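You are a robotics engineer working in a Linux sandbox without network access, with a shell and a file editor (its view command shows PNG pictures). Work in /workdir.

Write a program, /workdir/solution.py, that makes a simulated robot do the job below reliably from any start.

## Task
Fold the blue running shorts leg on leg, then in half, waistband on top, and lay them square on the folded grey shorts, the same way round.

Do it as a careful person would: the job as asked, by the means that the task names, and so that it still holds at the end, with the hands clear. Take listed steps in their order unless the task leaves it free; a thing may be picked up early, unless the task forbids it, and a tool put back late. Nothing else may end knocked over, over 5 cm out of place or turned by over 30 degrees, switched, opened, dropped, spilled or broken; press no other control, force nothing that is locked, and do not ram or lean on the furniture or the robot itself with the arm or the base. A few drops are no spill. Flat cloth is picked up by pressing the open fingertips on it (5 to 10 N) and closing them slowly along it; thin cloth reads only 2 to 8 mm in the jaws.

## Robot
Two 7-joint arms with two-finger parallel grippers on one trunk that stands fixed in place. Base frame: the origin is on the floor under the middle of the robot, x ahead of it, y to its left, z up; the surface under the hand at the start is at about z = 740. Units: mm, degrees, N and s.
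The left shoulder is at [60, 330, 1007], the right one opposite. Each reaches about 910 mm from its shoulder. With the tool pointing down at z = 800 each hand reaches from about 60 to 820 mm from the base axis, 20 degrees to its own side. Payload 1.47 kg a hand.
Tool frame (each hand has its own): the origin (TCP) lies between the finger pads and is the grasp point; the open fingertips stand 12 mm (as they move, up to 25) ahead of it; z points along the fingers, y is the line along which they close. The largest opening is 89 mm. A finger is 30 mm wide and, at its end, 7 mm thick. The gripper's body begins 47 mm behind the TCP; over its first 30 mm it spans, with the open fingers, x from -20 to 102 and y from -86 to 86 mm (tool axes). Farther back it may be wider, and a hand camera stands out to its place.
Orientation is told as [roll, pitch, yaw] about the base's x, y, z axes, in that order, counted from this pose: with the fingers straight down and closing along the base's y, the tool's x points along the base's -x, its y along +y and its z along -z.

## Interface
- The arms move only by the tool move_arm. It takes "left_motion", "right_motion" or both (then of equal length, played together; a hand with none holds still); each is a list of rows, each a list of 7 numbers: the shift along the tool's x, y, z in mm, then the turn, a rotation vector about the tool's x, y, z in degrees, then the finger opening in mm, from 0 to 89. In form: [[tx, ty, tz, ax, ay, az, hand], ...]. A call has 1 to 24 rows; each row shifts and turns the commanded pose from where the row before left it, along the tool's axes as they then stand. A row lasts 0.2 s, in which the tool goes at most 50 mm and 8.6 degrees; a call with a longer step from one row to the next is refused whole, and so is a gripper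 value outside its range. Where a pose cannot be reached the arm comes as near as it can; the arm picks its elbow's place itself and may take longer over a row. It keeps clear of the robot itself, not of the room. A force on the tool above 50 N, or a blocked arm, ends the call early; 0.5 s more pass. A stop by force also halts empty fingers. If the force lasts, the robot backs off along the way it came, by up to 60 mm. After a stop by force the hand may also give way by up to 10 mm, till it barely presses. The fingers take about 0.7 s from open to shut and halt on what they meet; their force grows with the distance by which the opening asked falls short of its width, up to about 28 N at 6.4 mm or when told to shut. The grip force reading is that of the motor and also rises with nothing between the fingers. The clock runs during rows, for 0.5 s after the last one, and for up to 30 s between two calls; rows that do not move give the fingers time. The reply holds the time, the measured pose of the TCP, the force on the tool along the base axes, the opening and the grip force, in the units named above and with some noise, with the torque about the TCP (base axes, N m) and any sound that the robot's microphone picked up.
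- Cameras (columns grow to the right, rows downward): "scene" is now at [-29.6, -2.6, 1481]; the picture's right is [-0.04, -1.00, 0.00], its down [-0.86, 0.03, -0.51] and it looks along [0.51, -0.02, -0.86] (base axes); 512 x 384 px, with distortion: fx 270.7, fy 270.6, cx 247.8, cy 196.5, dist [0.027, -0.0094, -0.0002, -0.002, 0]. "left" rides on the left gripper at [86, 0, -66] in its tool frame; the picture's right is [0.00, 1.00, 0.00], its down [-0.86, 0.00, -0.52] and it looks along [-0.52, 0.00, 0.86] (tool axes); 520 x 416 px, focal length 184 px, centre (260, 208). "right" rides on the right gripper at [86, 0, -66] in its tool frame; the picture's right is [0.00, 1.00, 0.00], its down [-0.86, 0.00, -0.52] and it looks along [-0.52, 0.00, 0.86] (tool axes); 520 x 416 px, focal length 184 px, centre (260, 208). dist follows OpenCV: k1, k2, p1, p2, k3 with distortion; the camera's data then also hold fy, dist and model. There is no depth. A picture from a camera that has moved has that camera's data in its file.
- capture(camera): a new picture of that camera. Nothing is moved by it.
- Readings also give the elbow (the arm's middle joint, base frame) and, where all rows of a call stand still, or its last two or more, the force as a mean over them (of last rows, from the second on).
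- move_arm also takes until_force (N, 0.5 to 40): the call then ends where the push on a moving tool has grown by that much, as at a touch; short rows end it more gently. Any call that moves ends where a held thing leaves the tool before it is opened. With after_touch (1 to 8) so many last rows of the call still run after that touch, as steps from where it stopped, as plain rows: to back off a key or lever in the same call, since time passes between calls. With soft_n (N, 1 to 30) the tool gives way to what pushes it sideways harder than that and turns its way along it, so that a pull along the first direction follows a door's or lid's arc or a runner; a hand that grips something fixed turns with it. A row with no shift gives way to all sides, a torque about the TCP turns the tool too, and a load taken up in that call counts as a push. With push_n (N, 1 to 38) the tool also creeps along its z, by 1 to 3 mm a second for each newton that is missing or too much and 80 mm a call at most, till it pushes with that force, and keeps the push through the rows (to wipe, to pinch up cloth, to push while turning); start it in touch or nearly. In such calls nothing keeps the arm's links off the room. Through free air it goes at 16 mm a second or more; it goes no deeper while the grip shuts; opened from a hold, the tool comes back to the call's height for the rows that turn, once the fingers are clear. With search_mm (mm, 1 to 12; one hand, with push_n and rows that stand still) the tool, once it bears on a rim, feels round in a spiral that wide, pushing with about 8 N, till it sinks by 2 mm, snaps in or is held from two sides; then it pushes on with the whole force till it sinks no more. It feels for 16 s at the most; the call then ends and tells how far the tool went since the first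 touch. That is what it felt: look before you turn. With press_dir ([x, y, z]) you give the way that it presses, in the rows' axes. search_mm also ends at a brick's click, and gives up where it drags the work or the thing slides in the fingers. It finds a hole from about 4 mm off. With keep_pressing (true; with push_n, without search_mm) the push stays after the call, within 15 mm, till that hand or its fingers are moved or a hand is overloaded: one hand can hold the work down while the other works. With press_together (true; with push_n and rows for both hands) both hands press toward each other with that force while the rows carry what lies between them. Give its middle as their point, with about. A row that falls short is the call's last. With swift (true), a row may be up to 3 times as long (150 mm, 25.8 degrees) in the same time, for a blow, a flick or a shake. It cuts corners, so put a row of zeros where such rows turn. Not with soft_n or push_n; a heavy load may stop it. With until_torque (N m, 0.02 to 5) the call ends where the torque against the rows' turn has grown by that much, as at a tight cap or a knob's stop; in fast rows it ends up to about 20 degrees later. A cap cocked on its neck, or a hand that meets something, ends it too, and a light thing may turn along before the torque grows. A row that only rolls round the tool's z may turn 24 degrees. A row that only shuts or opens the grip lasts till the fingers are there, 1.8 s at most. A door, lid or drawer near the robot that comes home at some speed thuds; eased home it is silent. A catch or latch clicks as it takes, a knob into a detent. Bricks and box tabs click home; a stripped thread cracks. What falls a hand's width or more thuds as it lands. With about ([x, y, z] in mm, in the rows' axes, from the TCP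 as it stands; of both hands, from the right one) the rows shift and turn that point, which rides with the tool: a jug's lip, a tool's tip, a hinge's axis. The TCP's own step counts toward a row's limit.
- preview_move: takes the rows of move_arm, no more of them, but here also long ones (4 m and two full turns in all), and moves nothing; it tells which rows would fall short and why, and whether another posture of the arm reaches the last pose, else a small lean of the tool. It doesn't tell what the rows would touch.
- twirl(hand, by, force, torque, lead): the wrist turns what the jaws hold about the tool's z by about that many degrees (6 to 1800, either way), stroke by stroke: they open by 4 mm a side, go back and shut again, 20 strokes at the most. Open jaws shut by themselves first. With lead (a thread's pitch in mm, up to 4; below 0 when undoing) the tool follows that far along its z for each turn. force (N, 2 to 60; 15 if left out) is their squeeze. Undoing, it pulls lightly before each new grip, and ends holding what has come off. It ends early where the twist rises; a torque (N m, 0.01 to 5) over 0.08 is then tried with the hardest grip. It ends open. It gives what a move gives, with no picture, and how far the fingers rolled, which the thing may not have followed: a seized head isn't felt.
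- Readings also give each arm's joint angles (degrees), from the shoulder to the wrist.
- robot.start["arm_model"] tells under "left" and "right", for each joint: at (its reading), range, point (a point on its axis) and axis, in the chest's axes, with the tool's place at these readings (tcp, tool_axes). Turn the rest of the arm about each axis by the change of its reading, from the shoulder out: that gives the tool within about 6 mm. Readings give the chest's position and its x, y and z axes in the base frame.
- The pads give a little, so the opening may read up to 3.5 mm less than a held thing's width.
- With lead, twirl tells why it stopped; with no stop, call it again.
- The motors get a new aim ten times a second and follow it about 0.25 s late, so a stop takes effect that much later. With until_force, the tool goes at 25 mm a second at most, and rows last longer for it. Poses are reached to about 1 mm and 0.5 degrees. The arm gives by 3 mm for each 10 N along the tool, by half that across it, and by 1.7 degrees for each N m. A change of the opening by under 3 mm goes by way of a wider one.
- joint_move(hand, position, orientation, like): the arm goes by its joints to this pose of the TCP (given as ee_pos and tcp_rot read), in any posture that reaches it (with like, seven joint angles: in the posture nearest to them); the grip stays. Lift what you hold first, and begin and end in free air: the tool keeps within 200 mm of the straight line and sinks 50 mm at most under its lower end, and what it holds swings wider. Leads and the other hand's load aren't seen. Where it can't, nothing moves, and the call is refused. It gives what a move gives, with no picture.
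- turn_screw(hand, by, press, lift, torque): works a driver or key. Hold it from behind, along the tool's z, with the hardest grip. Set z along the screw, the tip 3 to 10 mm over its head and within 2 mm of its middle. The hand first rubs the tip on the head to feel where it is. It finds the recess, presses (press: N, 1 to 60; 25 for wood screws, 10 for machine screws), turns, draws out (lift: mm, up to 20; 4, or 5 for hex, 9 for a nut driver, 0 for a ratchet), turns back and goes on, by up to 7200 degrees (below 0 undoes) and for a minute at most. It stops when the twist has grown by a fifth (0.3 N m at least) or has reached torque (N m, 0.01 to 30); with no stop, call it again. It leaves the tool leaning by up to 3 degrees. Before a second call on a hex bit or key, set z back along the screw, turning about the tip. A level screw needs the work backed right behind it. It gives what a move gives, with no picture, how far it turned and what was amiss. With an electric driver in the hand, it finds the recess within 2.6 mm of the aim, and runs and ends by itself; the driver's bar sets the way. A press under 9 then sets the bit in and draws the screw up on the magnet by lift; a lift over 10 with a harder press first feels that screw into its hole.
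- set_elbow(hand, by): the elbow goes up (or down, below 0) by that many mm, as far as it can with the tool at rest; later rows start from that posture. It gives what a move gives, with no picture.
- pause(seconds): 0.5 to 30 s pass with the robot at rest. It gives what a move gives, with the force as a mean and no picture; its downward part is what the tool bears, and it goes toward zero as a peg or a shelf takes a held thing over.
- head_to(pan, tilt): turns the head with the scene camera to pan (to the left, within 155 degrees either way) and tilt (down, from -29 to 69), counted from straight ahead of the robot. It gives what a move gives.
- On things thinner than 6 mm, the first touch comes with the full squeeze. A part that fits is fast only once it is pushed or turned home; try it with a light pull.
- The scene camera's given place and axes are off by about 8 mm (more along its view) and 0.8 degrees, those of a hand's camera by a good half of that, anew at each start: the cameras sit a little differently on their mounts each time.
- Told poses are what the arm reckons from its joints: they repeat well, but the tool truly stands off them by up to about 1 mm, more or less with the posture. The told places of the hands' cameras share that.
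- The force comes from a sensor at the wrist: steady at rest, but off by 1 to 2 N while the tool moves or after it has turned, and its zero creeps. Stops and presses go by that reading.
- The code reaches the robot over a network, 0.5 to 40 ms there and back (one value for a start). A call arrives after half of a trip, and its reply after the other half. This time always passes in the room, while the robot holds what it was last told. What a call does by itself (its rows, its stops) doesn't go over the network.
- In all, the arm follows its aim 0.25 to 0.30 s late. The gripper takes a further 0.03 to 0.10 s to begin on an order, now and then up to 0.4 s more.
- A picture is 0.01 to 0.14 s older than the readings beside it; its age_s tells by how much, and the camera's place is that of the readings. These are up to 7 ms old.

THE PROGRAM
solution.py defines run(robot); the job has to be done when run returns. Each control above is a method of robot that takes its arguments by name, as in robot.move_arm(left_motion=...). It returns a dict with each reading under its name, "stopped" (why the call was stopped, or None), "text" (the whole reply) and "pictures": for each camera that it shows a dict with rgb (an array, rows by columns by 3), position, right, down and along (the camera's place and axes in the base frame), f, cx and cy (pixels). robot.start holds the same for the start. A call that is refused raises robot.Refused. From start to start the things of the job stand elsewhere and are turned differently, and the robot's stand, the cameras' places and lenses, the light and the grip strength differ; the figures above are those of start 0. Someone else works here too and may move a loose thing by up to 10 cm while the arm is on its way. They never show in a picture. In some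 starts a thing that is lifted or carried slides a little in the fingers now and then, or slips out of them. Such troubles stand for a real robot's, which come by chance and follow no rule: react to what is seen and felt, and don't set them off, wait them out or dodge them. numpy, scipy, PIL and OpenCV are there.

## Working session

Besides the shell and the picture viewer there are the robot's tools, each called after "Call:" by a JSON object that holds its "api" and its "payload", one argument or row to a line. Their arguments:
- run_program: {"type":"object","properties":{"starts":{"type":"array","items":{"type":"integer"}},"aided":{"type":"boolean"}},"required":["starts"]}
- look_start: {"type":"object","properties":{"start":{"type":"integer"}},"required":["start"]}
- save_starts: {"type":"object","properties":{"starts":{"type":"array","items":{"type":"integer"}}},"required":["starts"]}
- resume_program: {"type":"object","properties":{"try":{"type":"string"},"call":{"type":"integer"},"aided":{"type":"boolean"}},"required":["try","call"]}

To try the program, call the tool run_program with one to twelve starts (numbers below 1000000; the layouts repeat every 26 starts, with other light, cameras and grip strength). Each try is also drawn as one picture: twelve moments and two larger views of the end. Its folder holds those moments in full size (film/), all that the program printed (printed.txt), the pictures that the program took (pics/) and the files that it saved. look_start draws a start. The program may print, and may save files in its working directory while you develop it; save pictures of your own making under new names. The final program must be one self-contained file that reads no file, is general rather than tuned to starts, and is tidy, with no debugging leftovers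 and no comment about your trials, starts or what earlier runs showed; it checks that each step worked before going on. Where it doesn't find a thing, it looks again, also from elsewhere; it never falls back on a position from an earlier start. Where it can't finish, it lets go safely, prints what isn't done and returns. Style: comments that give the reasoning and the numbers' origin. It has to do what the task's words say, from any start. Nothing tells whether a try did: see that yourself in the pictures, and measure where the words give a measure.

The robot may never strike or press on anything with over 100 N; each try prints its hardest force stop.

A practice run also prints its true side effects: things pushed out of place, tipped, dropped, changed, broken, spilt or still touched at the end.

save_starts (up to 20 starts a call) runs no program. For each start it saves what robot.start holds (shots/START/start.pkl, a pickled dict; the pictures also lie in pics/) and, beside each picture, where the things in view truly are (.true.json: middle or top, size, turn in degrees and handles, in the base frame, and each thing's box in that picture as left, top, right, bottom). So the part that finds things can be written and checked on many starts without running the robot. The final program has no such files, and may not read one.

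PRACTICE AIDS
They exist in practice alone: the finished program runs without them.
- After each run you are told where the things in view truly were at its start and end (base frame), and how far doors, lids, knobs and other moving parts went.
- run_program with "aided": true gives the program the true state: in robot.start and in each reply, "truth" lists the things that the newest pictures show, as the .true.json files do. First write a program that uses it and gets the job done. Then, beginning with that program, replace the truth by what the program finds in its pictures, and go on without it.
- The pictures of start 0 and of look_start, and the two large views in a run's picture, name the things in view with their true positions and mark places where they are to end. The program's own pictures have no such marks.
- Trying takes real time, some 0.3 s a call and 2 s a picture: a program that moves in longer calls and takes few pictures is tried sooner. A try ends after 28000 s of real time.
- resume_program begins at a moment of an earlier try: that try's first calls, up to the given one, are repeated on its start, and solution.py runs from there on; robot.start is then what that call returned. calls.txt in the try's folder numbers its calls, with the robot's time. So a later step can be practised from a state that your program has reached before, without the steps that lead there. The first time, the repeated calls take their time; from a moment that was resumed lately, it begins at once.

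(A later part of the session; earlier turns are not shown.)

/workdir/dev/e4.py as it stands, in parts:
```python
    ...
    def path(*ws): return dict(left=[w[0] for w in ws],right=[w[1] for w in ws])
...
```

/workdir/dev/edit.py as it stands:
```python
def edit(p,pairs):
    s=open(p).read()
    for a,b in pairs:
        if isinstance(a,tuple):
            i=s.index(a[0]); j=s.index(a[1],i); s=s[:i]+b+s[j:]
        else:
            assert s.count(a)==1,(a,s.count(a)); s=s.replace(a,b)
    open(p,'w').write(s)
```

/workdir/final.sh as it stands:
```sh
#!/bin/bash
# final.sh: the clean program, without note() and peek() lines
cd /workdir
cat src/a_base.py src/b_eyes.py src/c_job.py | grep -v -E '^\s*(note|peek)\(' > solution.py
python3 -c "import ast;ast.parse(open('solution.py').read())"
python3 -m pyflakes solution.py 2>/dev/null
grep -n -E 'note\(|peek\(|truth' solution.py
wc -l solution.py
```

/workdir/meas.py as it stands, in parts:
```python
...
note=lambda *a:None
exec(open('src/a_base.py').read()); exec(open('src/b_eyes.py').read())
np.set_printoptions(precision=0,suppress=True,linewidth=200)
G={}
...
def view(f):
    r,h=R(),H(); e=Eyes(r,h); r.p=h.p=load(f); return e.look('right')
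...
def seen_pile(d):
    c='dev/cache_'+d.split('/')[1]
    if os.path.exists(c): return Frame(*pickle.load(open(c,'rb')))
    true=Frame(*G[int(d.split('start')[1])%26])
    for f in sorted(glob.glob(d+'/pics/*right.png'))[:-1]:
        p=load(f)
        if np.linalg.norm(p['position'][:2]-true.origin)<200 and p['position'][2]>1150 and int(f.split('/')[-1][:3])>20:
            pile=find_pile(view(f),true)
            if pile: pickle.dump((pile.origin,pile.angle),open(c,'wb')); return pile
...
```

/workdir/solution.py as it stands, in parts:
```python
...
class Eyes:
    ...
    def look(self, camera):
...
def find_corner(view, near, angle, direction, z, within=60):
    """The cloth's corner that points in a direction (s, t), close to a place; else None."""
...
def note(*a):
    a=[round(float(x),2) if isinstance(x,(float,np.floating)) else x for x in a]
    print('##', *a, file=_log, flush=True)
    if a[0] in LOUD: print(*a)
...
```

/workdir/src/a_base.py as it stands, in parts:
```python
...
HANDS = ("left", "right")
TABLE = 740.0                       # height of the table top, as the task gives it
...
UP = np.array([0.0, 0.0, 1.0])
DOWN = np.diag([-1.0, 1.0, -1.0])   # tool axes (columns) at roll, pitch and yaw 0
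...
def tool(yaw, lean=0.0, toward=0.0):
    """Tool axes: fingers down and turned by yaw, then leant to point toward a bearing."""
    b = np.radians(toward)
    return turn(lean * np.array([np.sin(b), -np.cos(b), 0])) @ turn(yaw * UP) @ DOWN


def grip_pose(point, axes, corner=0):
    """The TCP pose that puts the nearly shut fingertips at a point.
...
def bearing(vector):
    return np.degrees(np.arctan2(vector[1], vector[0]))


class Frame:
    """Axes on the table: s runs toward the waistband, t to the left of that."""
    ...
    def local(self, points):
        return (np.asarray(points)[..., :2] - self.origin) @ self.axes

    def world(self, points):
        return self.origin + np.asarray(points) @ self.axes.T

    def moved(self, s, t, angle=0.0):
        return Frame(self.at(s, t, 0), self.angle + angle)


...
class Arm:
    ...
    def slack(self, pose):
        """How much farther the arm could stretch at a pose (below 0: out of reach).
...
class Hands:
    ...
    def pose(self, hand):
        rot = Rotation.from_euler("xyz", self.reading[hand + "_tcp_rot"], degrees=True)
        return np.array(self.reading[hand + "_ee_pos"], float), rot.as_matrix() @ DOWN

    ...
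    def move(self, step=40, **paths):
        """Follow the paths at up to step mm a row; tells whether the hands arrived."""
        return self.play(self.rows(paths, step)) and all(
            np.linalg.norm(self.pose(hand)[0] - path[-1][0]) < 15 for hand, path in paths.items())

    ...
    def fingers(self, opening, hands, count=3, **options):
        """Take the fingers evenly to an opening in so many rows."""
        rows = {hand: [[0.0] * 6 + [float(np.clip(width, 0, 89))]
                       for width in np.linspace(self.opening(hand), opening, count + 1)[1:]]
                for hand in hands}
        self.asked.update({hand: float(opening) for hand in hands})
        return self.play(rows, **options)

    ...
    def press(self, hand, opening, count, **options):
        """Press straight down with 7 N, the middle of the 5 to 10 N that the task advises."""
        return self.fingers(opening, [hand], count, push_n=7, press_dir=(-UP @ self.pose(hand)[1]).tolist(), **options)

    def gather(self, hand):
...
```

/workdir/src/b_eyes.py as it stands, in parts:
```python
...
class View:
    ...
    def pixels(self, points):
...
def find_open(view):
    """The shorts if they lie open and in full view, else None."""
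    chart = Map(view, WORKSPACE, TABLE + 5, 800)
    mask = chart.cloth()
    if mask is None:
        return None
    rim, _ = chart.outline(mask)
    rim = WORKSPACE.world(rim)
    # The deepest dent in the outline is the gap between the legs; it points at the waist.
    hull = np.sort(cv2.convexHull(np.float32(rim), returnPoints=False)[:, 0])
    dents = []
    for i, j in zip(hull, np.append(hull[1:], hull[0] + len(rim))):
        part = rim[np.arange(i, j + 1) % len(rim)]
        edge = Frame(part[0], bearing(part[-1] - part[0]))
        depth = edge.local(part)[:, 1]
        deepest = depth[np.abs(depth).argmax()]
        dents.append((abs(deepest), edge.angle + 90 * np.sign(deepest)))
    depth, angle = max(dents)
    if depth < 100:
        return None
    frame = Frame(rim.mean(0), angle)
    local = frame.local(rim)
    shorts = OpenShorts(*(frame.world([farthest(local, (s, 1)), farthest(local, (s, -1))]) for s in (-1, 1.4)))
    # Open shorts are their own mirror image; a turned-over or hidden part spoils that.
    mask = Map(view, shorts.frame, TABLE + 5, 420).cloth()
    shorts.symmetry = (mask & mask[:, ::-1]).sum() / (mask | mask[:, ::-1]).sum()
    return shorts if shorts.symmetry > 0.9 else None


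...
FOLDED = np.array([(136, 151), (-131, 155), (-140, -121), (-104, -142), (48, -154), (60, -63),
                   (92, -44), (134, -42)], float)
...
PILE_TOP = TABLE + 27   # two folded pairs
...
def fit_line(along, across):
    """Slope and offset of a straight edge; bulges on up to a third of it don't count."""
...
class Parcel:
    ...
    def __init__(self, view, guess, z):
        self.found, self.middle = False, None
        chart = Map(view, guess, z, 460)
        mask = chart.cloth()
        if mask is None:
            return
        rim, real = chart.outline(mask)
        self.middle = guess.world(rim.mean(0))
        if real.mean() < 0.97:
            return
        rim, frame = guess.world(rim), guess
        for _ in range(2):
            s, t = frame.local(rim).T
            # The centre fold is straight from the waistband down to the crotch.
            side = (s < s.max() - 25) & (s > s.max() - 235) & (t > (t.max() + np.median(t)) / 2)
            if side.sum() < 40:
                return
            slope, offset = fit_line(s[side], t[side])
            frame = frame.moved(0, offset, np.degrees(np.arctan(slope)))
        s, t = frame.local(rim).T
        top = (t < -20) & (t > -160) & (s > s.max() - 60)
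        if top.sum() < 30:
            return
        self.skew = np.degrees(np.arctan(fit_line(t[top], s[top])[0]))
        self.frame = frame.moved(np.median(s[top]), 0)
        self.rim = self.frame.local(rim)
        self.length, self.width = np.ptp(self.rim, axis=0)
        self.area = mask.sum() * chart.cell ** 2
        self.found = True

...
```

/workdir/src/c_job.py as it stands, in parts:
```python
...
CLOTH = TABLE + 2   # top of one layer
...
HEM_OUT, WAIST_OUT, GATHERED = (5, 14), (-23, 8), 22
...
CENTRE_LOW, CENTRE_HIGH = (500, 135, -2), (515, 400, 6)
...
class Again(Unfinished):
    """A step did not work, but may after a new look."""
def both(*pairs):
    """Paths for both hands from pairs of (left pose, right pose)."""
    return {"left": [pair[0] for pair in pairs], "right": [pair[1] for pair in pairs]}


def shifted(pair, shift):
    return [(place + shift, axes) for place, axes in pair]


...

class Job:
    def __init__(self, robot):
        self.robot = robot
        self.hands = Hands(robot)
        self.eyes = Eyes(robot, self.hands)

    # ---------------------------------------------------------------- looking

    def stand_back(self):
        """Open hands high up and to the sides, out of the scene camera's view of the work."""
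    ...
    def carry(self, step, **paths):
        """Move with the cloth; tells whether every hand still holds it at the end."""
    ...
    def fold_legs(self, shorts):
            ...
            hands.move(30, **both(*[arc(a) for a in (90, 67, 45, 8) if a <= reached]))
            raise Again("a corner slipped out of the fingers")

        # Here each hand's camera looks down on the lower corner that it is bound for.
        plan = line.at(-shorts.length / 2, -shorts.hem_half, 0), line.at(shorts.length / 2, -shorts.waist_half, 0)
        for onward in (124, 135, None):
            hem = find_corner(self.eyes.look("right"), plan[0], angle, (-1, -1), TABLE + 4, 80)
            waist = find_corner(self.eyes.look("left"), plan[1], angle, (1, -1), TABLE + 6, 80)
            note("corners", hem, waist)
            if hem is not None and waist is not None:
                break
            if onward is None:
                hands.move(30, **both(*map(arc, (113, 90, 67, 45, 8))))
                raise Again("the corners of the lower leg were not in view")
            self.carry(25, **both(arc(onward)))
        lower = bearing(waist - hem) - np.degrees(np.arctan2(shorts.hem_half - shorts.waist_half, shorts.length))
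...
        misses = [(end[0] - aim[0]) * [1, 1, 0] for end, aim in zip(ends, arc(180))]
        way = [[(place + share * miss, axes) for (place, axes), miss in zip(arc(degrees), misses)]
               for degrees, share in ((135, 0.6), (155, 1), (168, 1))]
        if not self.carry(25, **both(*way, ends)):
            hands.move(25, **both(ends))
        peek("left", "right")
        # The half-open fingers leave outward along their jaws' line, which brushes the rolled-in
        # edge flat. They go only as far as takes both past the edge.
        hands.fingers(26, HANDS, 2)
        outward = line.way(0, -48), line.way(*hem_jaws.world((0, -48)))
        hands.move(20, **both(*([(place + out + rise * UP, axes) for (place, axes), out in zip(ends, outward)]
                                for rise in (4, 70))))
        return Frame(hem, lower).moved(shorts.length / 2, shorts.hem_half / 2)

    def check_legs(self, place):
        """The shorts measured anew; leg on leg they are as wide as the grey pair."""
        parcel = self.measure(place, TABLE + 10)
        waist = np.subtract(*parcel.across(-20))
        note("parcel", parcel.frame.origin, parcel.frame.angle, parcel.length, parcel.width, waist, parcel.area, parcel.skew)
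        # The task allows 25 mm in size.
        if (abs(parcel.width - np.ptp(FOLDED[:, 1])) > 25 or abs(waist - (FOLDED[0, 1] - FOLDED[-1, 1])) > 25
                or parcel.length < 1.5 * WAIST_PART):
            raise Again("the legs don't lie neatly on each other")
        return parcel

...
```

View /workdir/pics/l.png

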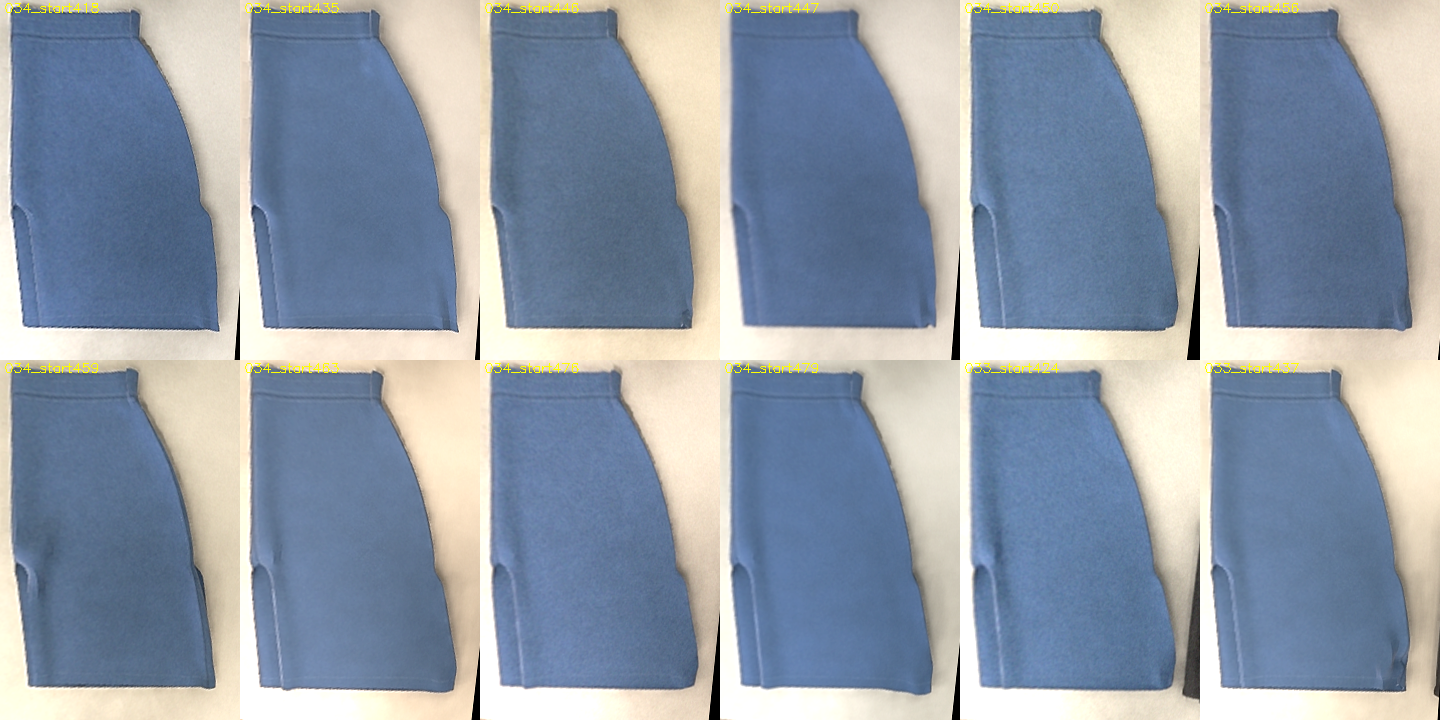

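View /workdir/pics/m.png

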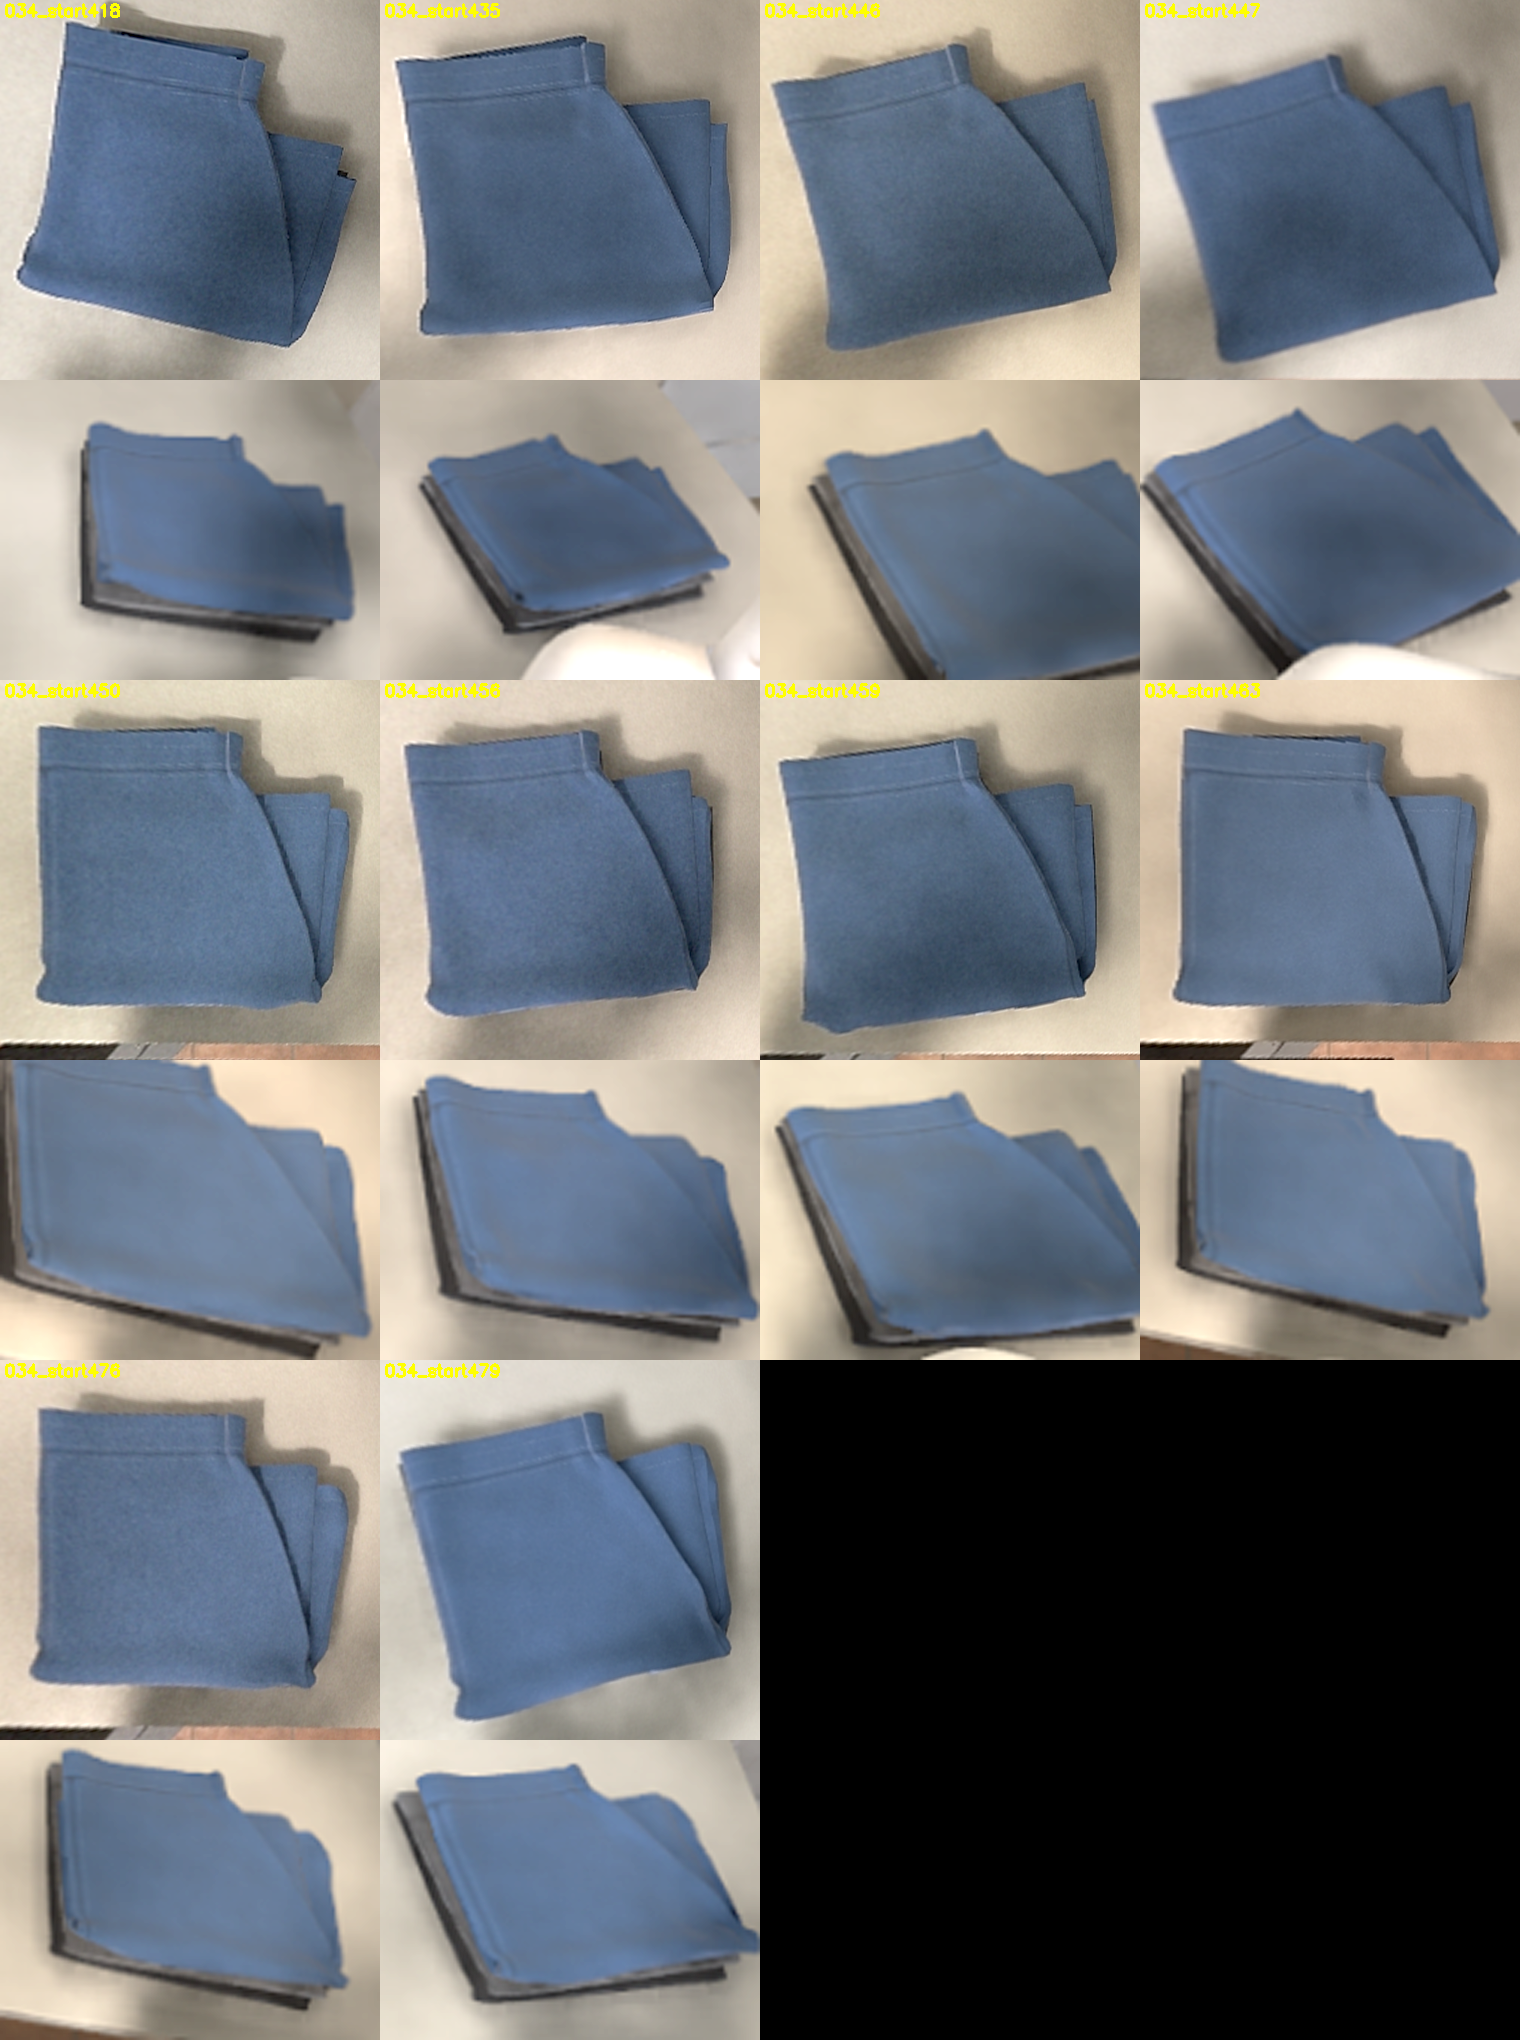

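```bash
cd /workdir; cat > /tmp/e.py <<'EOF'
import sys; sys.path.insert(0,'.')
from meas import *
np.set_printoptions(precision=1)
E=[]
for d in sorted(glob.glob('runs/03[1-4]*')+glob.glob('runs/029*')):
    n=int(d.split('start')[1]); T=Frame(*G[n%26]); p=seen_pile(d)
    try:
        l=[l for l in open(d+'/log.txt') if l.startswith('## result')][0][9:].strip()
    except: l=''
    e=np.r_[T.local(p.origin),p.angle-T.angle]; E.append(e)
    if np.abs(e[:2]).max()>5.5 or n==459: print(d[5:],e,l)
print(np.mean(E,0),np.std(E,0),len(E))
EOF
python3 /tmp/e.py; grep -A14 '## lay' runs/034_start459/log.txt | sed -E 's/F\[[^]]*\]//g' | cut -c1-200
```

```text
029_start314 [-4.3 10.8 -1. ] [-4. -2. -6. -5.] [ 4. -7.] 1.5 72696.0 1.5
031_start401 [-6.5 -7.  -0.5] 
032_start403 [-8.9 -3.1 -2.5] [ 2. -0.  0.  1.] [ 0. -3.] 3.29 74888.0 1.49
033_start413 [-7.5  0.3 -2. ] [-0. -2.  4. -7.] [-8.  3.] 2.51 74924.0 2.51
033_start421 [-3.  -6.4 -1. ] [-4. -2. -6.  1.] [10. -7.] 4.09 73272.0 2.9
034_start459 [-3.   0.  -0.5] [-6.  6. -6.  9.] [ 6. -9.] -0.6 74572.0 -0.6
[-0.4 -0.1 -0.4] [2.6 2.9 0.6] 58
## lay 0 [0, 0, 0, 0, 0, 0, 0]
58 move_arm  40s t 108.3 l [527, -361, 1081] [-43, 43, 64]  o7.2 q[54, 42, 3, 67, 15, 14, -55] r [560, -585, 1080] [-30, 0, 97]  o7.6 q[5, -2, -38, 110, 22, 50, 39] 
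      T [[556, -640, 893], [586, -642, 877], [571, -531, 819], [611, -529, 838]] top 1092 neck [585, -350, 834]
59 capture scene 1s 
      T [[556, -641, 893], [585, -642, 877], [571, -531, 819], [611, -530, 838]] top 1092 neck [585, -350, 834]
## follow 0.93 0.93 [0. 0.] 0.0
60 move_arm  33s t 112.0 l [376, -380, 895] [-44, 43, 65]  o7.2 q[74, 47, -5, 92, 21, -17, -48] r [405, -603, 893] [-30, 0, 97]  o7.2 q[5, -13, -50, 147, 32, 27, 10] 
      T [[483, -649, 773], [525, -637, 753], [581, -529, 742], [602, -528, 750]] top 906 neck [563, -344, 747]
61 move_arm  21s t 114.1 l [278, -394, 812] [-43, 43, 65]  o7.2 q[87, 56, -8, 92, 34, -26, -50] r [309, -617, 811] [-30, 0, 98]  o7.6 q[16, -10, -74, 154, 48, 24, -20] 
      T [[482, -650, 774], [503, -645, 774], [553, -533, 775], [545, -538, 794]] top 823 neck [523, -352, 791]
62 move_arm  9s t 115.5 l [278, -393, 812] [-43, 43, 65]  o35.9 q[87, 56, -8, 92, 34, -26, -50] r [309, -617, 811] [-30, 0, 98]  o35.5 q[16, -10, -74, 154, 49, 24, -20] 
      T [[482, -650, 774], [503, -645, 773], [553, -533, 775], [546, -538, 793]] top 816 neck [523, -351, 790]
63 move_arm  15s t 118.1 l [299, -390, 921] [-43, 43, 65]  o35.9 q[91, 43, -16, 96, 37, -15, -54] r [341, -613, 922] [0, 0, 97]  o35.5 q[2, -15, -45, 136, -13, 56, 48] 
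      T [[482, -650, 774], [503, -645, 773], [553, -533, 775], [546, -538, 792]] top 812 neck [523, -352, 791]
64 move_arm  4s t 121.4 l [448, 100, 952] [-43, 43, 65]  o35.9 q[6, 5, -7, 147, -82, -50, -3]
```

```bash
cd /workdir; ls runs/031_start401/pics | tail -8; grep -c '## result' runs/0{23,24,29,30,32,33,34}*/log.txt | grep -v ':[01]$'; cat > /tmp/s.py <<'EOF'
import sys; sys.path.insert(0,'.')
from meas import *
rows=[]
for d,k in (('runs/031_start401',2),('runs/030_start274',2),('runs/034_start459',1),('runs/034_start418',1)):
    pile=seen_pile(d)
    for f in sorted(glob.glob(d+'/pics/*right.png'))[-k:]:
        v=view(f); t=np.arange(200,-200,-1.); g=np.stack(np.meshgrid(t,t,indexing='ij'),-1)
        u,w=v.pixels(np.dstack([pile.world(g),np.full(g.shape[:2],PILE_TOP+15)]))
        im=cv2.remap(v.picture['rgb'],u,w,cv2.INTER_CUBIC)[...,::-1]
        im=np.clip(255*(im/np.percentile(im,90)*.8)**.6,0,255).astype('u1').copy()
        for p in FOLDED: cv2.circle(im,(int(200-p[1]),int(200-p[0])),2,(0,255,255),-1)
        cv2.putText(im,f[5:-10].replace('/pics',''),(4,12),0,0.45,(0,0,255),1); rows.append(im)
cv2.imwrite('pics/m.png',np.vstack([np.hstack(rows[:3]),np.hstack(rows[3:])]))
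EOF
python3 /tmp/s.py
```

```text
067_right.json
067_right.png
070_right.json
070_right.png
090_scene.json
090_scene.png
103_right.json
103_right.png
runs/023_start138/log.txt:2
runs/023_start156/log.txt:2
runs/023_start163/log.txt:2
runs/024_start265/log.txt:3
runs/024_start266/log.txt:2
runs/024_start272/log.txt:2
runs/024_start273/log.txt:2
runs/029_start276/log.txt:2
runs/029_start286/log.txt:3
runs/029_start293/log.txt:3
runs/029_start340/log.txt:2/tmp/s.py:10: RuntimeWarning: divide by zero encountered in divide
  im=np.clip(255*(im/np.percentile(im,90)*.8)**.6,0,255).astype('u1').copy()
/tmp/s.py:10: RuntimeWarning: invalid value encountered in divide
  im=np.clip(255*(im/np.percentile(im,90)*.8)**.6,0,255).astype('u1').copy()
/tmp/s.py:10: RuntimeWarning: invalid value encountered in cast
  im=np.clip(255*(im/np.percentile(im,90)*.8)**.6,0,255).astype('u1').copy()
```

View /workdir/pics/m.png

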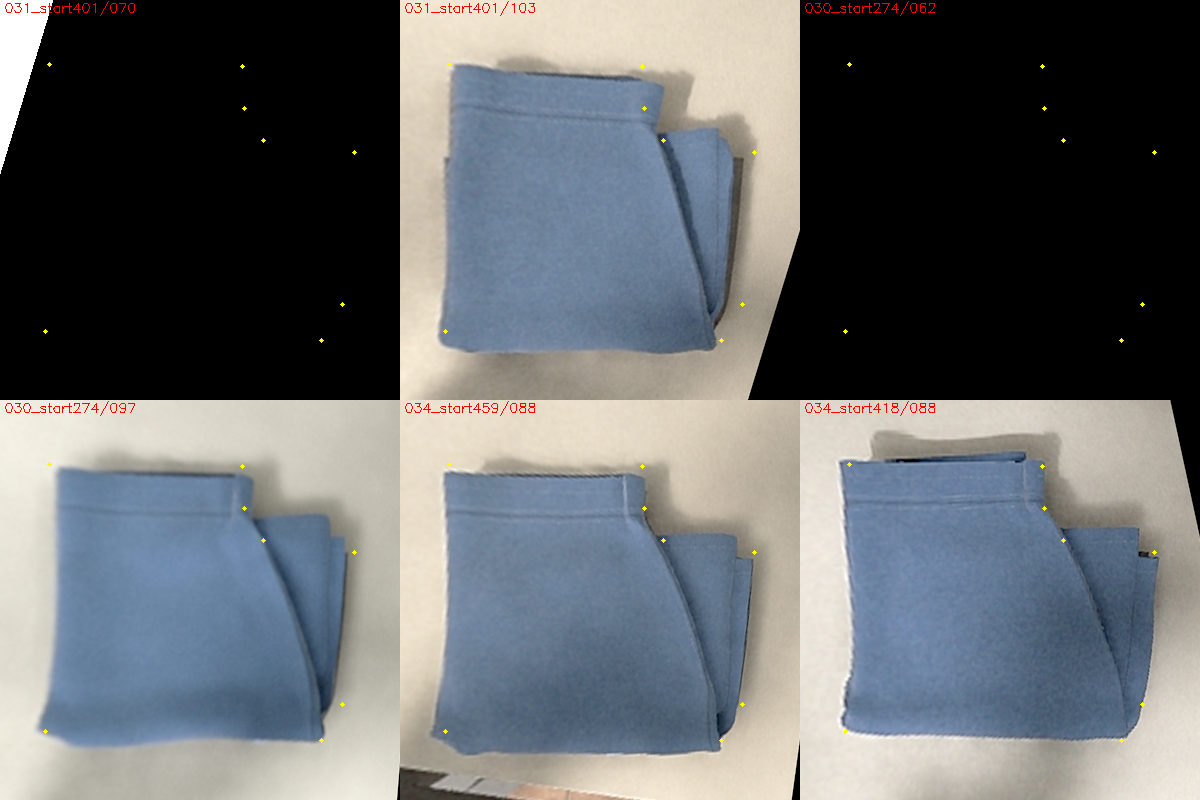

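```bash
cd /workdir; cat > /tmp/e.py <<'EOF'
import sys; sys.path.insert(0,'.')
from meas import *
np.set_printoptions(precision=1)
E=[]
for d in sorted(glob.glob('runs/03[2-4]*')+glob.glob('runs/029*')):
    L=open(d+'/log.txt').read().split('\n')
    g=[l.strip() for l in L if l.strip().startswith('G ')][-1]; T=Frame(ast.literal_eval(g[2:g.index(']')+1]),float(g.split()[-1]))
    k=[i for i,l in enumerate(L) if l.startswith('## lay')][0]
    l=[l for l in L[k:] if re.search(r'o3[56]\.',l)][0]
    v=[ast.literal_eval(x) for x in re.findall(r'\[[-\d, ]+\]',l)]
    tip=lambda p,r:np.array(p)+Rotation.from_euler('xyz',r,degrees=True).as_matrix()@DOWN@[0,0,25]
    e=np.r_[T.local(tip(v[0],v[1]))-(0,2*(d[5:8]=='034')),T.local(tip(v[3],v[4])),v[4][2]-90-T.angle]; E.append(e)
    if np.abs(e[:2]-(-104,125)).max()>5 or abs(e[4])>1.5: print(d[5:],e,[l for l in L if l.startswith('## fine')])
print(np.mean(E,0),np.std(E,0),len(E))
EOF
python3 /tmp/e.py
```

```text
029_start276 [-109.   124.4 -106.9  -91.7   -1. ] ['## fine 0.35']
029_start279 [-110.9  122.6 -104.9  -93.2    0. ] ['## fine 0.38']
029_start284 [-109.6  121.4 -104.7  -87.4    0. ] ['## fine 0.35']
029_start286 [-111.   119.  -105.8  -88.     0. ] ['## fine 0.34']
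029_start288 [-109.1  120.1 -103.6  -98.3    0. ] ['## fine 0.38']
029_start293 [-109.5  123.5 -105.4  -93.1    0. ] ['## fine 0.36']
029_start305 [-111.9  122.7 -105.7  -91.1    0. ] ['## fine 0.36']
029_start314 [-109.6  127.1 -103.7  -73.8    0. ] ['## fine 0.33']
032_start402 [-110.2  125.3 -104.7  -94.3    0. ] ['## fine 0.35']
032_start404 [-110.8  120.1 -105.4  -86.     0. ] ['## fine 0.34']
032_start406 [-110.4  122.2 -106.2  -89.4    0. ] ['## fine 0.37']
032_start409 [-109.9  126.3 -105.8  -92.1    0. ] ['## fine 0.35']
032_start410 [-114.1  122.1 -107.1  -96.1    0. ] ['## fine 0.33']
032_start411 [-111.1  122.3 -106.5  -85.2   -1. ] ['## fine 0.33']
032_start427 [-111.9  125.  -106.7  -85.5    0. ] ['## fine 0.34']
033_start413 [-111.   123.2 -107.9  -92.1    0. ] ['## fine 0.33']
033_start414 [-111.4  118.3 -105.9  -98.5    0. ] ['## fine 0.36']
033_start415 [-112.   123.4 -106.1  -88.9    0. ] ['## fine 0.31']
033_start420 [-110.7  120.3 -106.8  -97.7   -1. ] ['## fine 0.34']
033_start421 [-114.8  118.3 -109.4  -95.9   -1. ] ['## fine 0.34']
033_start424 [-107.5  137.  -109.8  -71.3   -2. ] ['## fine 0.25']
033_start426 [-111.1  119.4 -105.1  -96.4    0. ] ['## fine 0.33']
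033_start430 [-114.5  123.4 -107.9  -79.8    0. ] ['## fine 0.36']
033_start437 [-110.5  126.3 -105.5  -83.2   -1. ] ['## fine 0.3']
033_start453 [-111.2  123.  -108.4  -87.7   -1. ] ['## fine 0.35']
034_start435 [-111.   123.4 -103.5  -89.4    0. ] ['## fine 0.38']
034_start447 [-112.2  119.9 -107.2  -95.5   -1. ] ['## fine 0.35']
034_start456 [-110.3  123.1 -103.3  -84.2    0. ] ['## fine 0.34']
034_start459 [-112.2  125.3 -107.7  -79.     0. ] ['## fine 0.33']
[-109.6  123.8 -105.6  -87.7   -0.5] [2.5 3.2 1.7 6.7 0.5] 46
```

```bash
cd /workdir; rm -rf dev/src_v3; cp -r src dev/src_v3; sed -i "s#open('src/a_base.py')#open('dev/src_v3/a_base.py')#; s#open('src/b_eyes.py')#open('dev/src_v3/b_eyes.py')#" meas.py
python3 - <<'EOF'
import sys; sys.path.insert(0,'dev')
from edit import edit
edit('src/b_eyes.py',[
("""    shorts.symmetry = (mask & mask[:, ::-1]).sum() / (mask | mask[:, ::-1]).sum()
    return shorts if shorts.symmetry > 0.9 else None
""","""    symmetry = (mask & mask[:, ::-1]).sum() / (mask | mask[:, ::-1]).sum()
    return shorts if symmetry > 0.9 else None
"""),
("        self.skew = np.degrees(np.arctan(fit_line(t[top], s[top])[0]))\n",""),
("        self.area = mask.sum() * chart.cell ** 2\n",""),
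])
edit('src/c_job.py',[(", waist, parcel.area, parcel.skew)",", waist)"),(", parcel.area, parcel.skew)",")"),
("""            hands.move(25, **both(ends))
""","""            # Past the top of the arc a corner falls on the lower leg; the other one is still set down.
            print("A corner slipped out before it was set down, so the upper leg may not lie smooth.")
            hands.move(25, **both(ends))
""")])
EOF
./final.sh; awk 'length>118{print FILENAME": "FNR": "length}' solution.py; sed -n '/    def pick_corner/,/    def check_legs/p' solution.py; grep -n -E 'cell|\.reaches|def [a-z_]+' solution.py | grep -o -E 'def [a-z_]+' | sort -u | while read a b; do c=$(grep -c -w $b solution.py); [ $c -lt 2 ] && echo unused $b; done
```

```text
996 solution.py
solution.py: 247: 119
    def pick_corner(self, hand, near, angle, direction, hover, grip):
        """Look at a corner from close by and pinch it; grip gives the pose for its place."""
        hands = self.hands
        for height in (860, 920, 860):
            view_pose = Frame(near, angle).at(*hover, height), tool(angle + 180)
            hands.swing(hand, hands.arms[hand].pulled_in(*view_pose))
            hands.fingers(EDGE_OPENING, [hand], 2)
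            corner = find_corner(self.eyes.look(hand), near, angle, direction, TABLE + 7, 90)
            if corner is not None:
                near = corner
                pose = grip(Frame(corner, angle))
                hands.touch(hand, pose)
                # Thin cloth reads 2 mm or more; less means that only its very edge is caught.
                if hands.gather(hand) >= 2:
                    return pose
                hands.fingers(EDGE_OPENING, [hand], 2)
        raise Again(f"the {hand} hand got no hold of its corner")

    def fold_legs(self, shorts):
        """Turn the left leg over onto the right one; gives a frame amid the result."""
        hands, angle = self.hands, shorts.frame.angle

        def hem_grip(corner):
            # The right hand reaches across. Where that is too far it leans, about the line
            # of its jaws so that both fingers still touch. It also turns, at most till the
            # jaws point at the corner, or its wrist would lean into the left shoulder.
            for lean in range(36):
                ahead = angle - 3 + min(2.5 * lean, 48)
                pose = grip_pose(corner.at(*HEM_IN, CLOTH), tool(ahead + 180, lean, ahead), -1)
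                if hands.arms["right"].slack(pose) > 8:
                    break
            return pose

        place, axes = self.pick_corner("right", shorts.hem[0], angle, (-1, 1), (-20, -80), hem_grip)
        twist = (bearing(axes[:, 0]) - angle + 180) % 360 - 180
        hem_tip = place + axes @ [-15, 0, 25]
        # Leaning to the left, the right hand takes its arm out of the left one's way.
        self.carry(30, right=[grip_pose(hem_tip + 26 * UP, tool(angle + 180 + twist, 35, angle + 90), -1)])
        place, axes = self.pick_corner(
            "left", shorts.waist[0], angle, (1, 1), (-34, -12),
            lambda corner: grip_pose(corner.at(*WAIST_IN, CLOTH), tool(angle + 180)))
        waist_tip = place + axes @ [0, 0, 25]

        # The grips swing about the centre line and keep their distance, so the side stays taut.
        hem_jaws = Frame((0, 0), -twist)   # turned over, the right hand's twist is mirrored
        hem_out = HEM_OUT + hem_jaws.world((0, GATHERED))
        waist_out = np.add(WAIST_OUT, (0, GATHERED))
        r_hem, r_waist = shorts.hem_half - hem_out[1], shorts.waist_half - waist_out[1]
        half = np.sqrt(np.sum((waist_tip - hem_tip) ** 2) - (r_hem - r_waist) ** 2) / 2
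        angle = bearing(waist_tip - hem_tip) + np.degrees(np.arctan2(r_hem - r_waist, 2 * half))
        now = Frame((waist_tip + hem_tip) / 2, angle).moved(0, -(r_hem + r_waist) / 2)
        # At least 40 mm to the left, which makes room for the fingers beside the pile.
        x, y, angle = np.clip([*(now.origin + (0, 40)), angle], CENTRE_LOW, CENTRE_HIGH)
        line = Frame((x, y), angle)

        def arc(degrees):
            # A little inside the circle, or the lower leg would be lifted and dragged.
            rise, out = 0.88 * np.sin(np.radians(degrees)), 0.98 * np.cos(np.radians(degrees))
            share = np.clip((degrees - 20) / 150, 0, 1)
            return (grip_pose(line.at(half, r_waist * out, CLOTH + 8 + r_waist * rise),
                              tool(angle + 180, 30 * share, angle)),
                    grip_pose(line.at(-half, r_hem * out, CLOTH + 8 + r_hem * rise),
                              tool(angle + 180 + twist * (1 - 2 * share), 35 * (1 - share), angle + 90), -1))

        # First the shorts are drawn to that line, low over the table.
        start = shifted(arc(8), line.way(0, line.local(now.origin)[1]))
        if not (self.carry(25, **both(start, arc(14))) and self.carry(30, **both(*map(arc, (45, 67, 90, 113))))):
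            # What is still held goes back the way it came.
            reached = min((8, 45, 67, 90, 113), key=lambda a: np.linalg.norm(arc(a)[1][0] - hands.pose("right")[0]))
            hands.move(30, **both(*[arc(a) for a in (90, 67, 45, 8) if a <= reached]))
            raise Again("a corner slipped out of the fingers")

        # Here each hand's camera looks down on the lower corner that it is bound for.
        plan = line.at(-shorts.length / 2, -shorts.hem_half, 0), line.at(shorts.length / 2, -shorts.waist_half, 0)
        for onward in (124, 135, None):
            hem = find_corner(self.eyes.look("right"), plan[0], angle, (-1, -1), TABLE + 4, 80)
            waist = find_corner(self.eyes.look("left"), plan[1], angle, (1, -1), TABLE + 6, 80)
            if hem is not None and waist is not None:
                break
            if onward is None:
                hands.move(30, **both(*map(arc, (113, 90, 67, 45, 8))))
                raise Again("the corners of the lower leg were not in view")
            self.carry(25, **both(arc(onward)))
        lower = bearing(waist - hem) - np.degrees(np.arctan2(shorts.hem_half - shorts.waist_half, shorts.length))
        ends = (grip_pose(Frame(waist, lower).at(*waist_out, CLOTH + 20), arc(180)[0][1]),
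                grip_pose(Frame(hem, lower).at(*hem_out, CLOTH + 14), arc(180)[1][1], -1))
        misses = [(end[0] - aim[0]) * [1, 1, 0] for end, aim in zip(ends, arc(180))]
        way = [[(place + share * miss, axes) for (place, axes), miss in zip(arc(degrees), misses)]
               for degrees, share in ((135, 0.6), (155, 1), (168, 1))]
        if not self.carry(25, **both(*way, ends)):
            # Past the top of the arc a corner falls on the lower leg; the other one is still set down.
            print("A corner slipped out before it was set down, so the upper leg may not lie smooth.")
            hands.move(25, **both(ends))
        # The half-open fingers leave outward along their jaws' line, which brushes the rolled-in
        # edge flat. They go only as far as takes both past the edge.
        hands.fingers(26, HANDS, 2)
        outward = line.way(0, -48), line.way(*hem_jaws.world((0, -48)))
        hands.move(20, **both(*([(place + out + rise * UP, axes) for (place, axes), out in zip(ends, outward)]
                                for rise in (4, 70))))
        return Frame(hem, lower).moved(shorts.length / 2, shorts.hem_half / 2)

    def check_legs(self, place):
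```

```bash
cd /workdir; python3 - <<'EOF'
import sys; sys.path.insert(0,'dev')
from edit import edit
edit('src/a_base.py',[("""        return self.fingers(opening, [hand], count, push_n=7, press_dir=(-UP @ self.pose(hand)[1]).tolist(), **options)
""","""        down = -UP @ self.pose(hand)[1]
        return self.fingers(opening, [hand], count, push_n=7, press_dir=down.tolist(), **options)
""")])
edit('src/c_job.py',[
("""class Job:
""",'''class Flap:
    """The way of both grips while they turn the left leg over; a pair of poses for each stage.

    They swing about the centre line and keep their distance, so the side stays taut.
    Twist is the angle by which the right hand is turned on its corner.
    """

    def __init__(self, shorts, hem_tip, waist_tip, twist):
        self.shorts, self.twist = shorts, twist
        self.hem_jaws = Frame((0, 0), -twist)   # turned over, the twist is mirrored
        self.hem_out = HEM_OUT + self.hem_jaws.world((0, GATHERED))
        self.waist_out = np.add(WAIST_OUT, (0, GATHERED))
        self.r_hem, self.r_waist = shorts.hem_half - self.hem_out[1], shorts.waist_half - self.waist_out[1]
        flare = self.r_hem - self.r_waist
        self.half = np.sqrt(np.sum((waist_tip - hem_tip) ** 2) - flare ** 2) / 2
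        angle = bearing(waist_tip - hem_tip) + bearing((2 * self.half, flare))
        now = Frame((waist_tip + hem_tip) / 2, angle).moved(0, -(self.r_hem + self.r_waist) / 2)
        # The shorts are first drawn at least 40 mm to the left, which makes room beside the pile.
        x, y, angle = np.clip([*(now.origin + (0, 40)), angle], CENTRE_LOW, CENTRE_HIGH)
        self.line = Frame((x, y), angle)
        self.start = shifted(self.at(8), self.line.way(0, self.line.local(now.origin)[1]))

    def at(self, degrees):
        line, angle = self.line, self.line.angle
        # A little inside the circle, or the lower leg would be lifted and dragged.
        rise, out = 0.88 * np.sin(np.radians(degrees)), 0.98 * np.cos(np.radians(degrees))
        # On the way the right hand straightens up and the left one, reaching across, leans ahead.
        share = np.clip((degrees - 20) / 150, 0, 1)
        return (grip_pose(line.at(self.half, self.r_waist * out, CLOTH + 8 + self.r_waist * rise),
                          tool(angle + 180, 30 * share, angle)),
                grip_pose(line.at(-self.half, self.r_hem * out, CLOTH + 8 + self.r_hem * rise),
                          tool(angle + 180 + self.twist * (1 - 2 * share), 35 * (1 - share), angle + 90), -1))

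    def landing(self, hem, waist):
        """The last stretch, bent onto the lower leg's corners as they were seen."""
        shorts, aims = self.shorts, self.at(180)
        lower = bearing(waist - hem) - bearing((shorts.length, shorts.hem_half - shorts.waist_half))
        ends = (grip_pose(Frame(waist, lower).at(*self.waist_out, CLOTH + 20), aims[0][1]),
                grip_pose(Frame(hem, lower).at(*self.hem_out, CLOTH + 14), aims[1][1], -1))
        misses = [(end[0] - aim[0]) * [1, 1, 0] for end, aim in zip(ends, aims)]
        return [[(place + share * miss, axes) for (place, axes), miss in zip(self.at(degrees), misses)]
                for degrees, share in ((135, 0.6), (155, 1), (168, 1))] + [ends]

    def leaving(self, ends):
        """Outward along the jaws' line, which brushes the rolled-in edge flat, then up.
        48 mm take both half-open fingers past the edge."""
        outward = self.line.way(0, -48), self.line.way(*self.hem_jaws.world((0, -48)))
        return [[(place + out + rise * UP, axes) for (place, axes), out in zip(ends, outward)] for rise in (4, 70)]


class Job:
'''),
('''    def fold_legs(self, shorts):
        """Turn the left leg over onto the right one; gives a frame amid the result."""
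        hands, angle = self.hands, shorts.frame.angle
''','''    def pick_side(self, shorts):
        """Pinch the left leg's hem corner with the right hand, its waist corner with the left."""
        angle = shorts.frame.angle
'''),
("""                if hands.arms["right"].slack(pose) > 8:""","""                if self.hands.arms["right"].slack(pose) > 8:"""),
("""        self.carry(30, right=[grip_pose(hem_tip + 26 * UP, tool(angle + 180 + twist, 35, angle + 90), -1)])
""","""        leaning = grip_pose(hem_tip + 26 * UP, tool(angle + 180 + twist, 35, angle + 90), -1)
        if not self.carry(30, right=[leaning]):
            raise Again("the hem slipped out of the fingers")
"""),
(("        waist_tip = place + axes @ [0, 0, 25]\n","    def check_legs"),'''        return Flap(shorts, hem_tip, place + axes @ [0, 0, 25], twist)

    def turn_back(self, flap):
        """Take what is still held back the way it came, so that the shorts lie open again."""
        stages = [flap.at(degrees) for degrees in (113, 90, 67, 45, 8)]
        gaps = [np.linalg.norm(right[0] - self.hands.pose("right")[0]) for _, right in stages]
        self.hands.move(30, **both(*stages[np.argmin(gaps):]))

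    def lower_corners(self, flap):
        """Past the top of the swing each hand's camera looks down on the corner it is bound for."""
        shorts, line = flap.shorts, flap.line
        bound = line.world([(-shorts.length / 2, -shorts.hem_half), (shorts.length / 2, -shorts.waist_half)])
        for onward in (124, 135, None):
            hem = find_corner(self.eyes.look("right"), bound[0], line.angle, (-1, -1), TABLE + 4, 80)
            waist = find_corner(self.eyes.look("left"), bound[1], line.angle, (1, -1), TABLE + 6, 80)
            note("corners", hem, waist)
            if hem is not None and waist is not None:
                return hem, waist
            if onward:
                self.carry(25, **both(flap.at(onward)))
        self.turn_back(flap)
        raise Again("the corners of the lower leg were not in view")

    def fold_legs(self, shorts):
        """Turn the left leg over onto the right one; gives a frame amid the result."""
        hands, flap = self.hands, self.pick_side(shorts)
        if not (self.carry(25, **both(flap.start, flap.at(14)))
                and self.carry(30, **both(*map(flap.at, (45, 67, 90, 113))))):
            self.turn_back(flap)
            raise Again("a corner slipped out of the fingers")
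        hem, waist = self.lower_corners(flap)
        way = flap.landing(hem, waist)
        if not self.carry(25, **both(*way)):
            # From here a corner falls on the lower leg, so the other one is still set down.
            print("A corner slipped out before it was set down, so the upper leg may not lie smooth.")
            hands.move(25, **both(way[-1]))
        hands.fingers(26, HANDS, 2)
        hands.move(20, **both(*flap.leaving(way[-1])))
        return Frame(hem, flap.line.angle).moved(shorts.length / 2, shorts.hem_half / 2)

'''),
])
EOF
./final.sh; awk 'length>118{print FILENAME": "FNR": "length}' solution.py; sed -n '/^# -* job/,/^class Flap/p' solution.py | head -50; sed -n '/    def pick_side/,/    def turn_back/p' solution.py
```

```text
1028 solution.py
# ----------------------------------------------------------------------- job

CLOTH = TABLE + 2   # top of one layer

# Leg on leg. Offsets are (s, t) in the shorts' frame, from a corner to the fingertips.
# With the jaws 40 mm open one finger lands beside the cloth and rolls its edge in, so
# the grip ends up right at the corner and still has 15 mm of cloth in it.
EDGE_OPENING = 40
HEM_IN, WAIST_IN = (12, -13), (-21, -10)
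# Turned over, the grips go to the same spots on the lower leg (a little apart, to keep
# the side taut), but short by the 22 mm of gathered cloth that lie beyond the fingers.
HEM_OUT, WAIST_OUT, GATHERED = (5, 14), (-23, 8), 22
# Where the centre line may lie (x, y, bearing): farther right or ahead the left hand
# can't reach the right waist corner, nearer the hems would hang over the table's edge.
CENTRE_LOW, CENTRE_HIGH = (500, 135, -2), (515, 400, 6)

# In half. The waist part makes the parcel's length: the grey pair's, less 8 mm for
# the roll of the fold.
WAIST_PART = np.ptp(FOLDED[:, 0]) - 8
# The lower layer only follows the upper one by friction and makes the lower ridge,
# so the jaws gather nearly all they can.
FOLD_OPENING = 84
# The fingers are 30 mm wide: the left ones just fit inside the centre fold, the right
# ones keep 20 mm more from the two loose edges.
LEFT_IN, RIGHT_IN = 18, 35
# The left hand points across the body, which adds 200 mm to its reach toward the pile.
LEFT_LEAN = 52
HANG = 236   # of the waistband below the fingertips
# Way of the fingertips over the pile: (s from its near edge, height). The waistband lands
# just beyond the far edge and is drawn taut by the slope of the way. The 36 mm of cloth
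# in the jaws fall over to the near edge.
LAY_WAY = [(290, HANG + 48), (290, HANG), (242, 190), (190, 145), (132, 100), (79, 55), (36, 16)]
LAY_TILT = 30   # the hands point forward, so that the fold falls over toward the robot


class Again(Unfinished):
    """A step did not work, but may after a new look."""


def both(*pairs):
    """Paths for both hands from pairs of (left pose, right pose)."""
    return {"left": [pair[0] for pair in pairs], "right": [pair[1] for pair in pairs]}


def shifted(pair, shift):
    return [(place + shift, axes) for place, axes in pair]


def fold_grips(frame, span, z, tilt=0.0):
    """Both hands on the cross fold, span apart, the left one at the frame's origin."""
    def pick_side(self, shorts):
        """Pinch the left leg's hem corner with the right hand, its waist corner with the left."""
        angle = shorts.frame.angle

        def hem_grip(corner):
            # The right hand reaches across. Where that is too far it leans, about the line
            # of its jaws so that both fingers still touch. It also turns, at most till the
            # jaws point at the corner, or its wrist would lean into the left shoulder.
            for lean in range(36):
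                ahead = angle - 3 + min(2.5 * lean, 48)
                pose = grip_pose(corner.at(*HEM_IN, CLOTH), tool(ahead + 180, lean, ahead), -1)
                if self.hands.arms["right"].slack(pose) > 8:
                    break
            return pose

        place, axes = self.pick_corner("right", shorts.hem[0], angle, (-1, 1), (-20, -80), hem_grip)
        twist = (bearing(axes[:, 0]) - angle + 180) % 360 - 180
        hem_tip = place + axes @ [-15, 0, 25]
        # Leaning to the left, the right hand takes its arm out of the left one's way.
        leaning = grip_pose(hem_tip + 26 * UP, tool(angle + 180 + twist, 35, angle + 90), -1)
        if not self.carry(30, right=[leaning]):
            raise Again("the hem slipped out of the fingers")
        place, axes = self.pick_corner(
            "left", shorts.waist[0], angle, (1, 1), (-34, -12),
            lambda corner: grip_pose(corner.at(*WAIST_IN, CLOTH), tool(angle + 180)))
        return Flap(shorts, hem_tip, place + axes @ [0, 0, 25], twist)

    def turn_back(self, flap):
```

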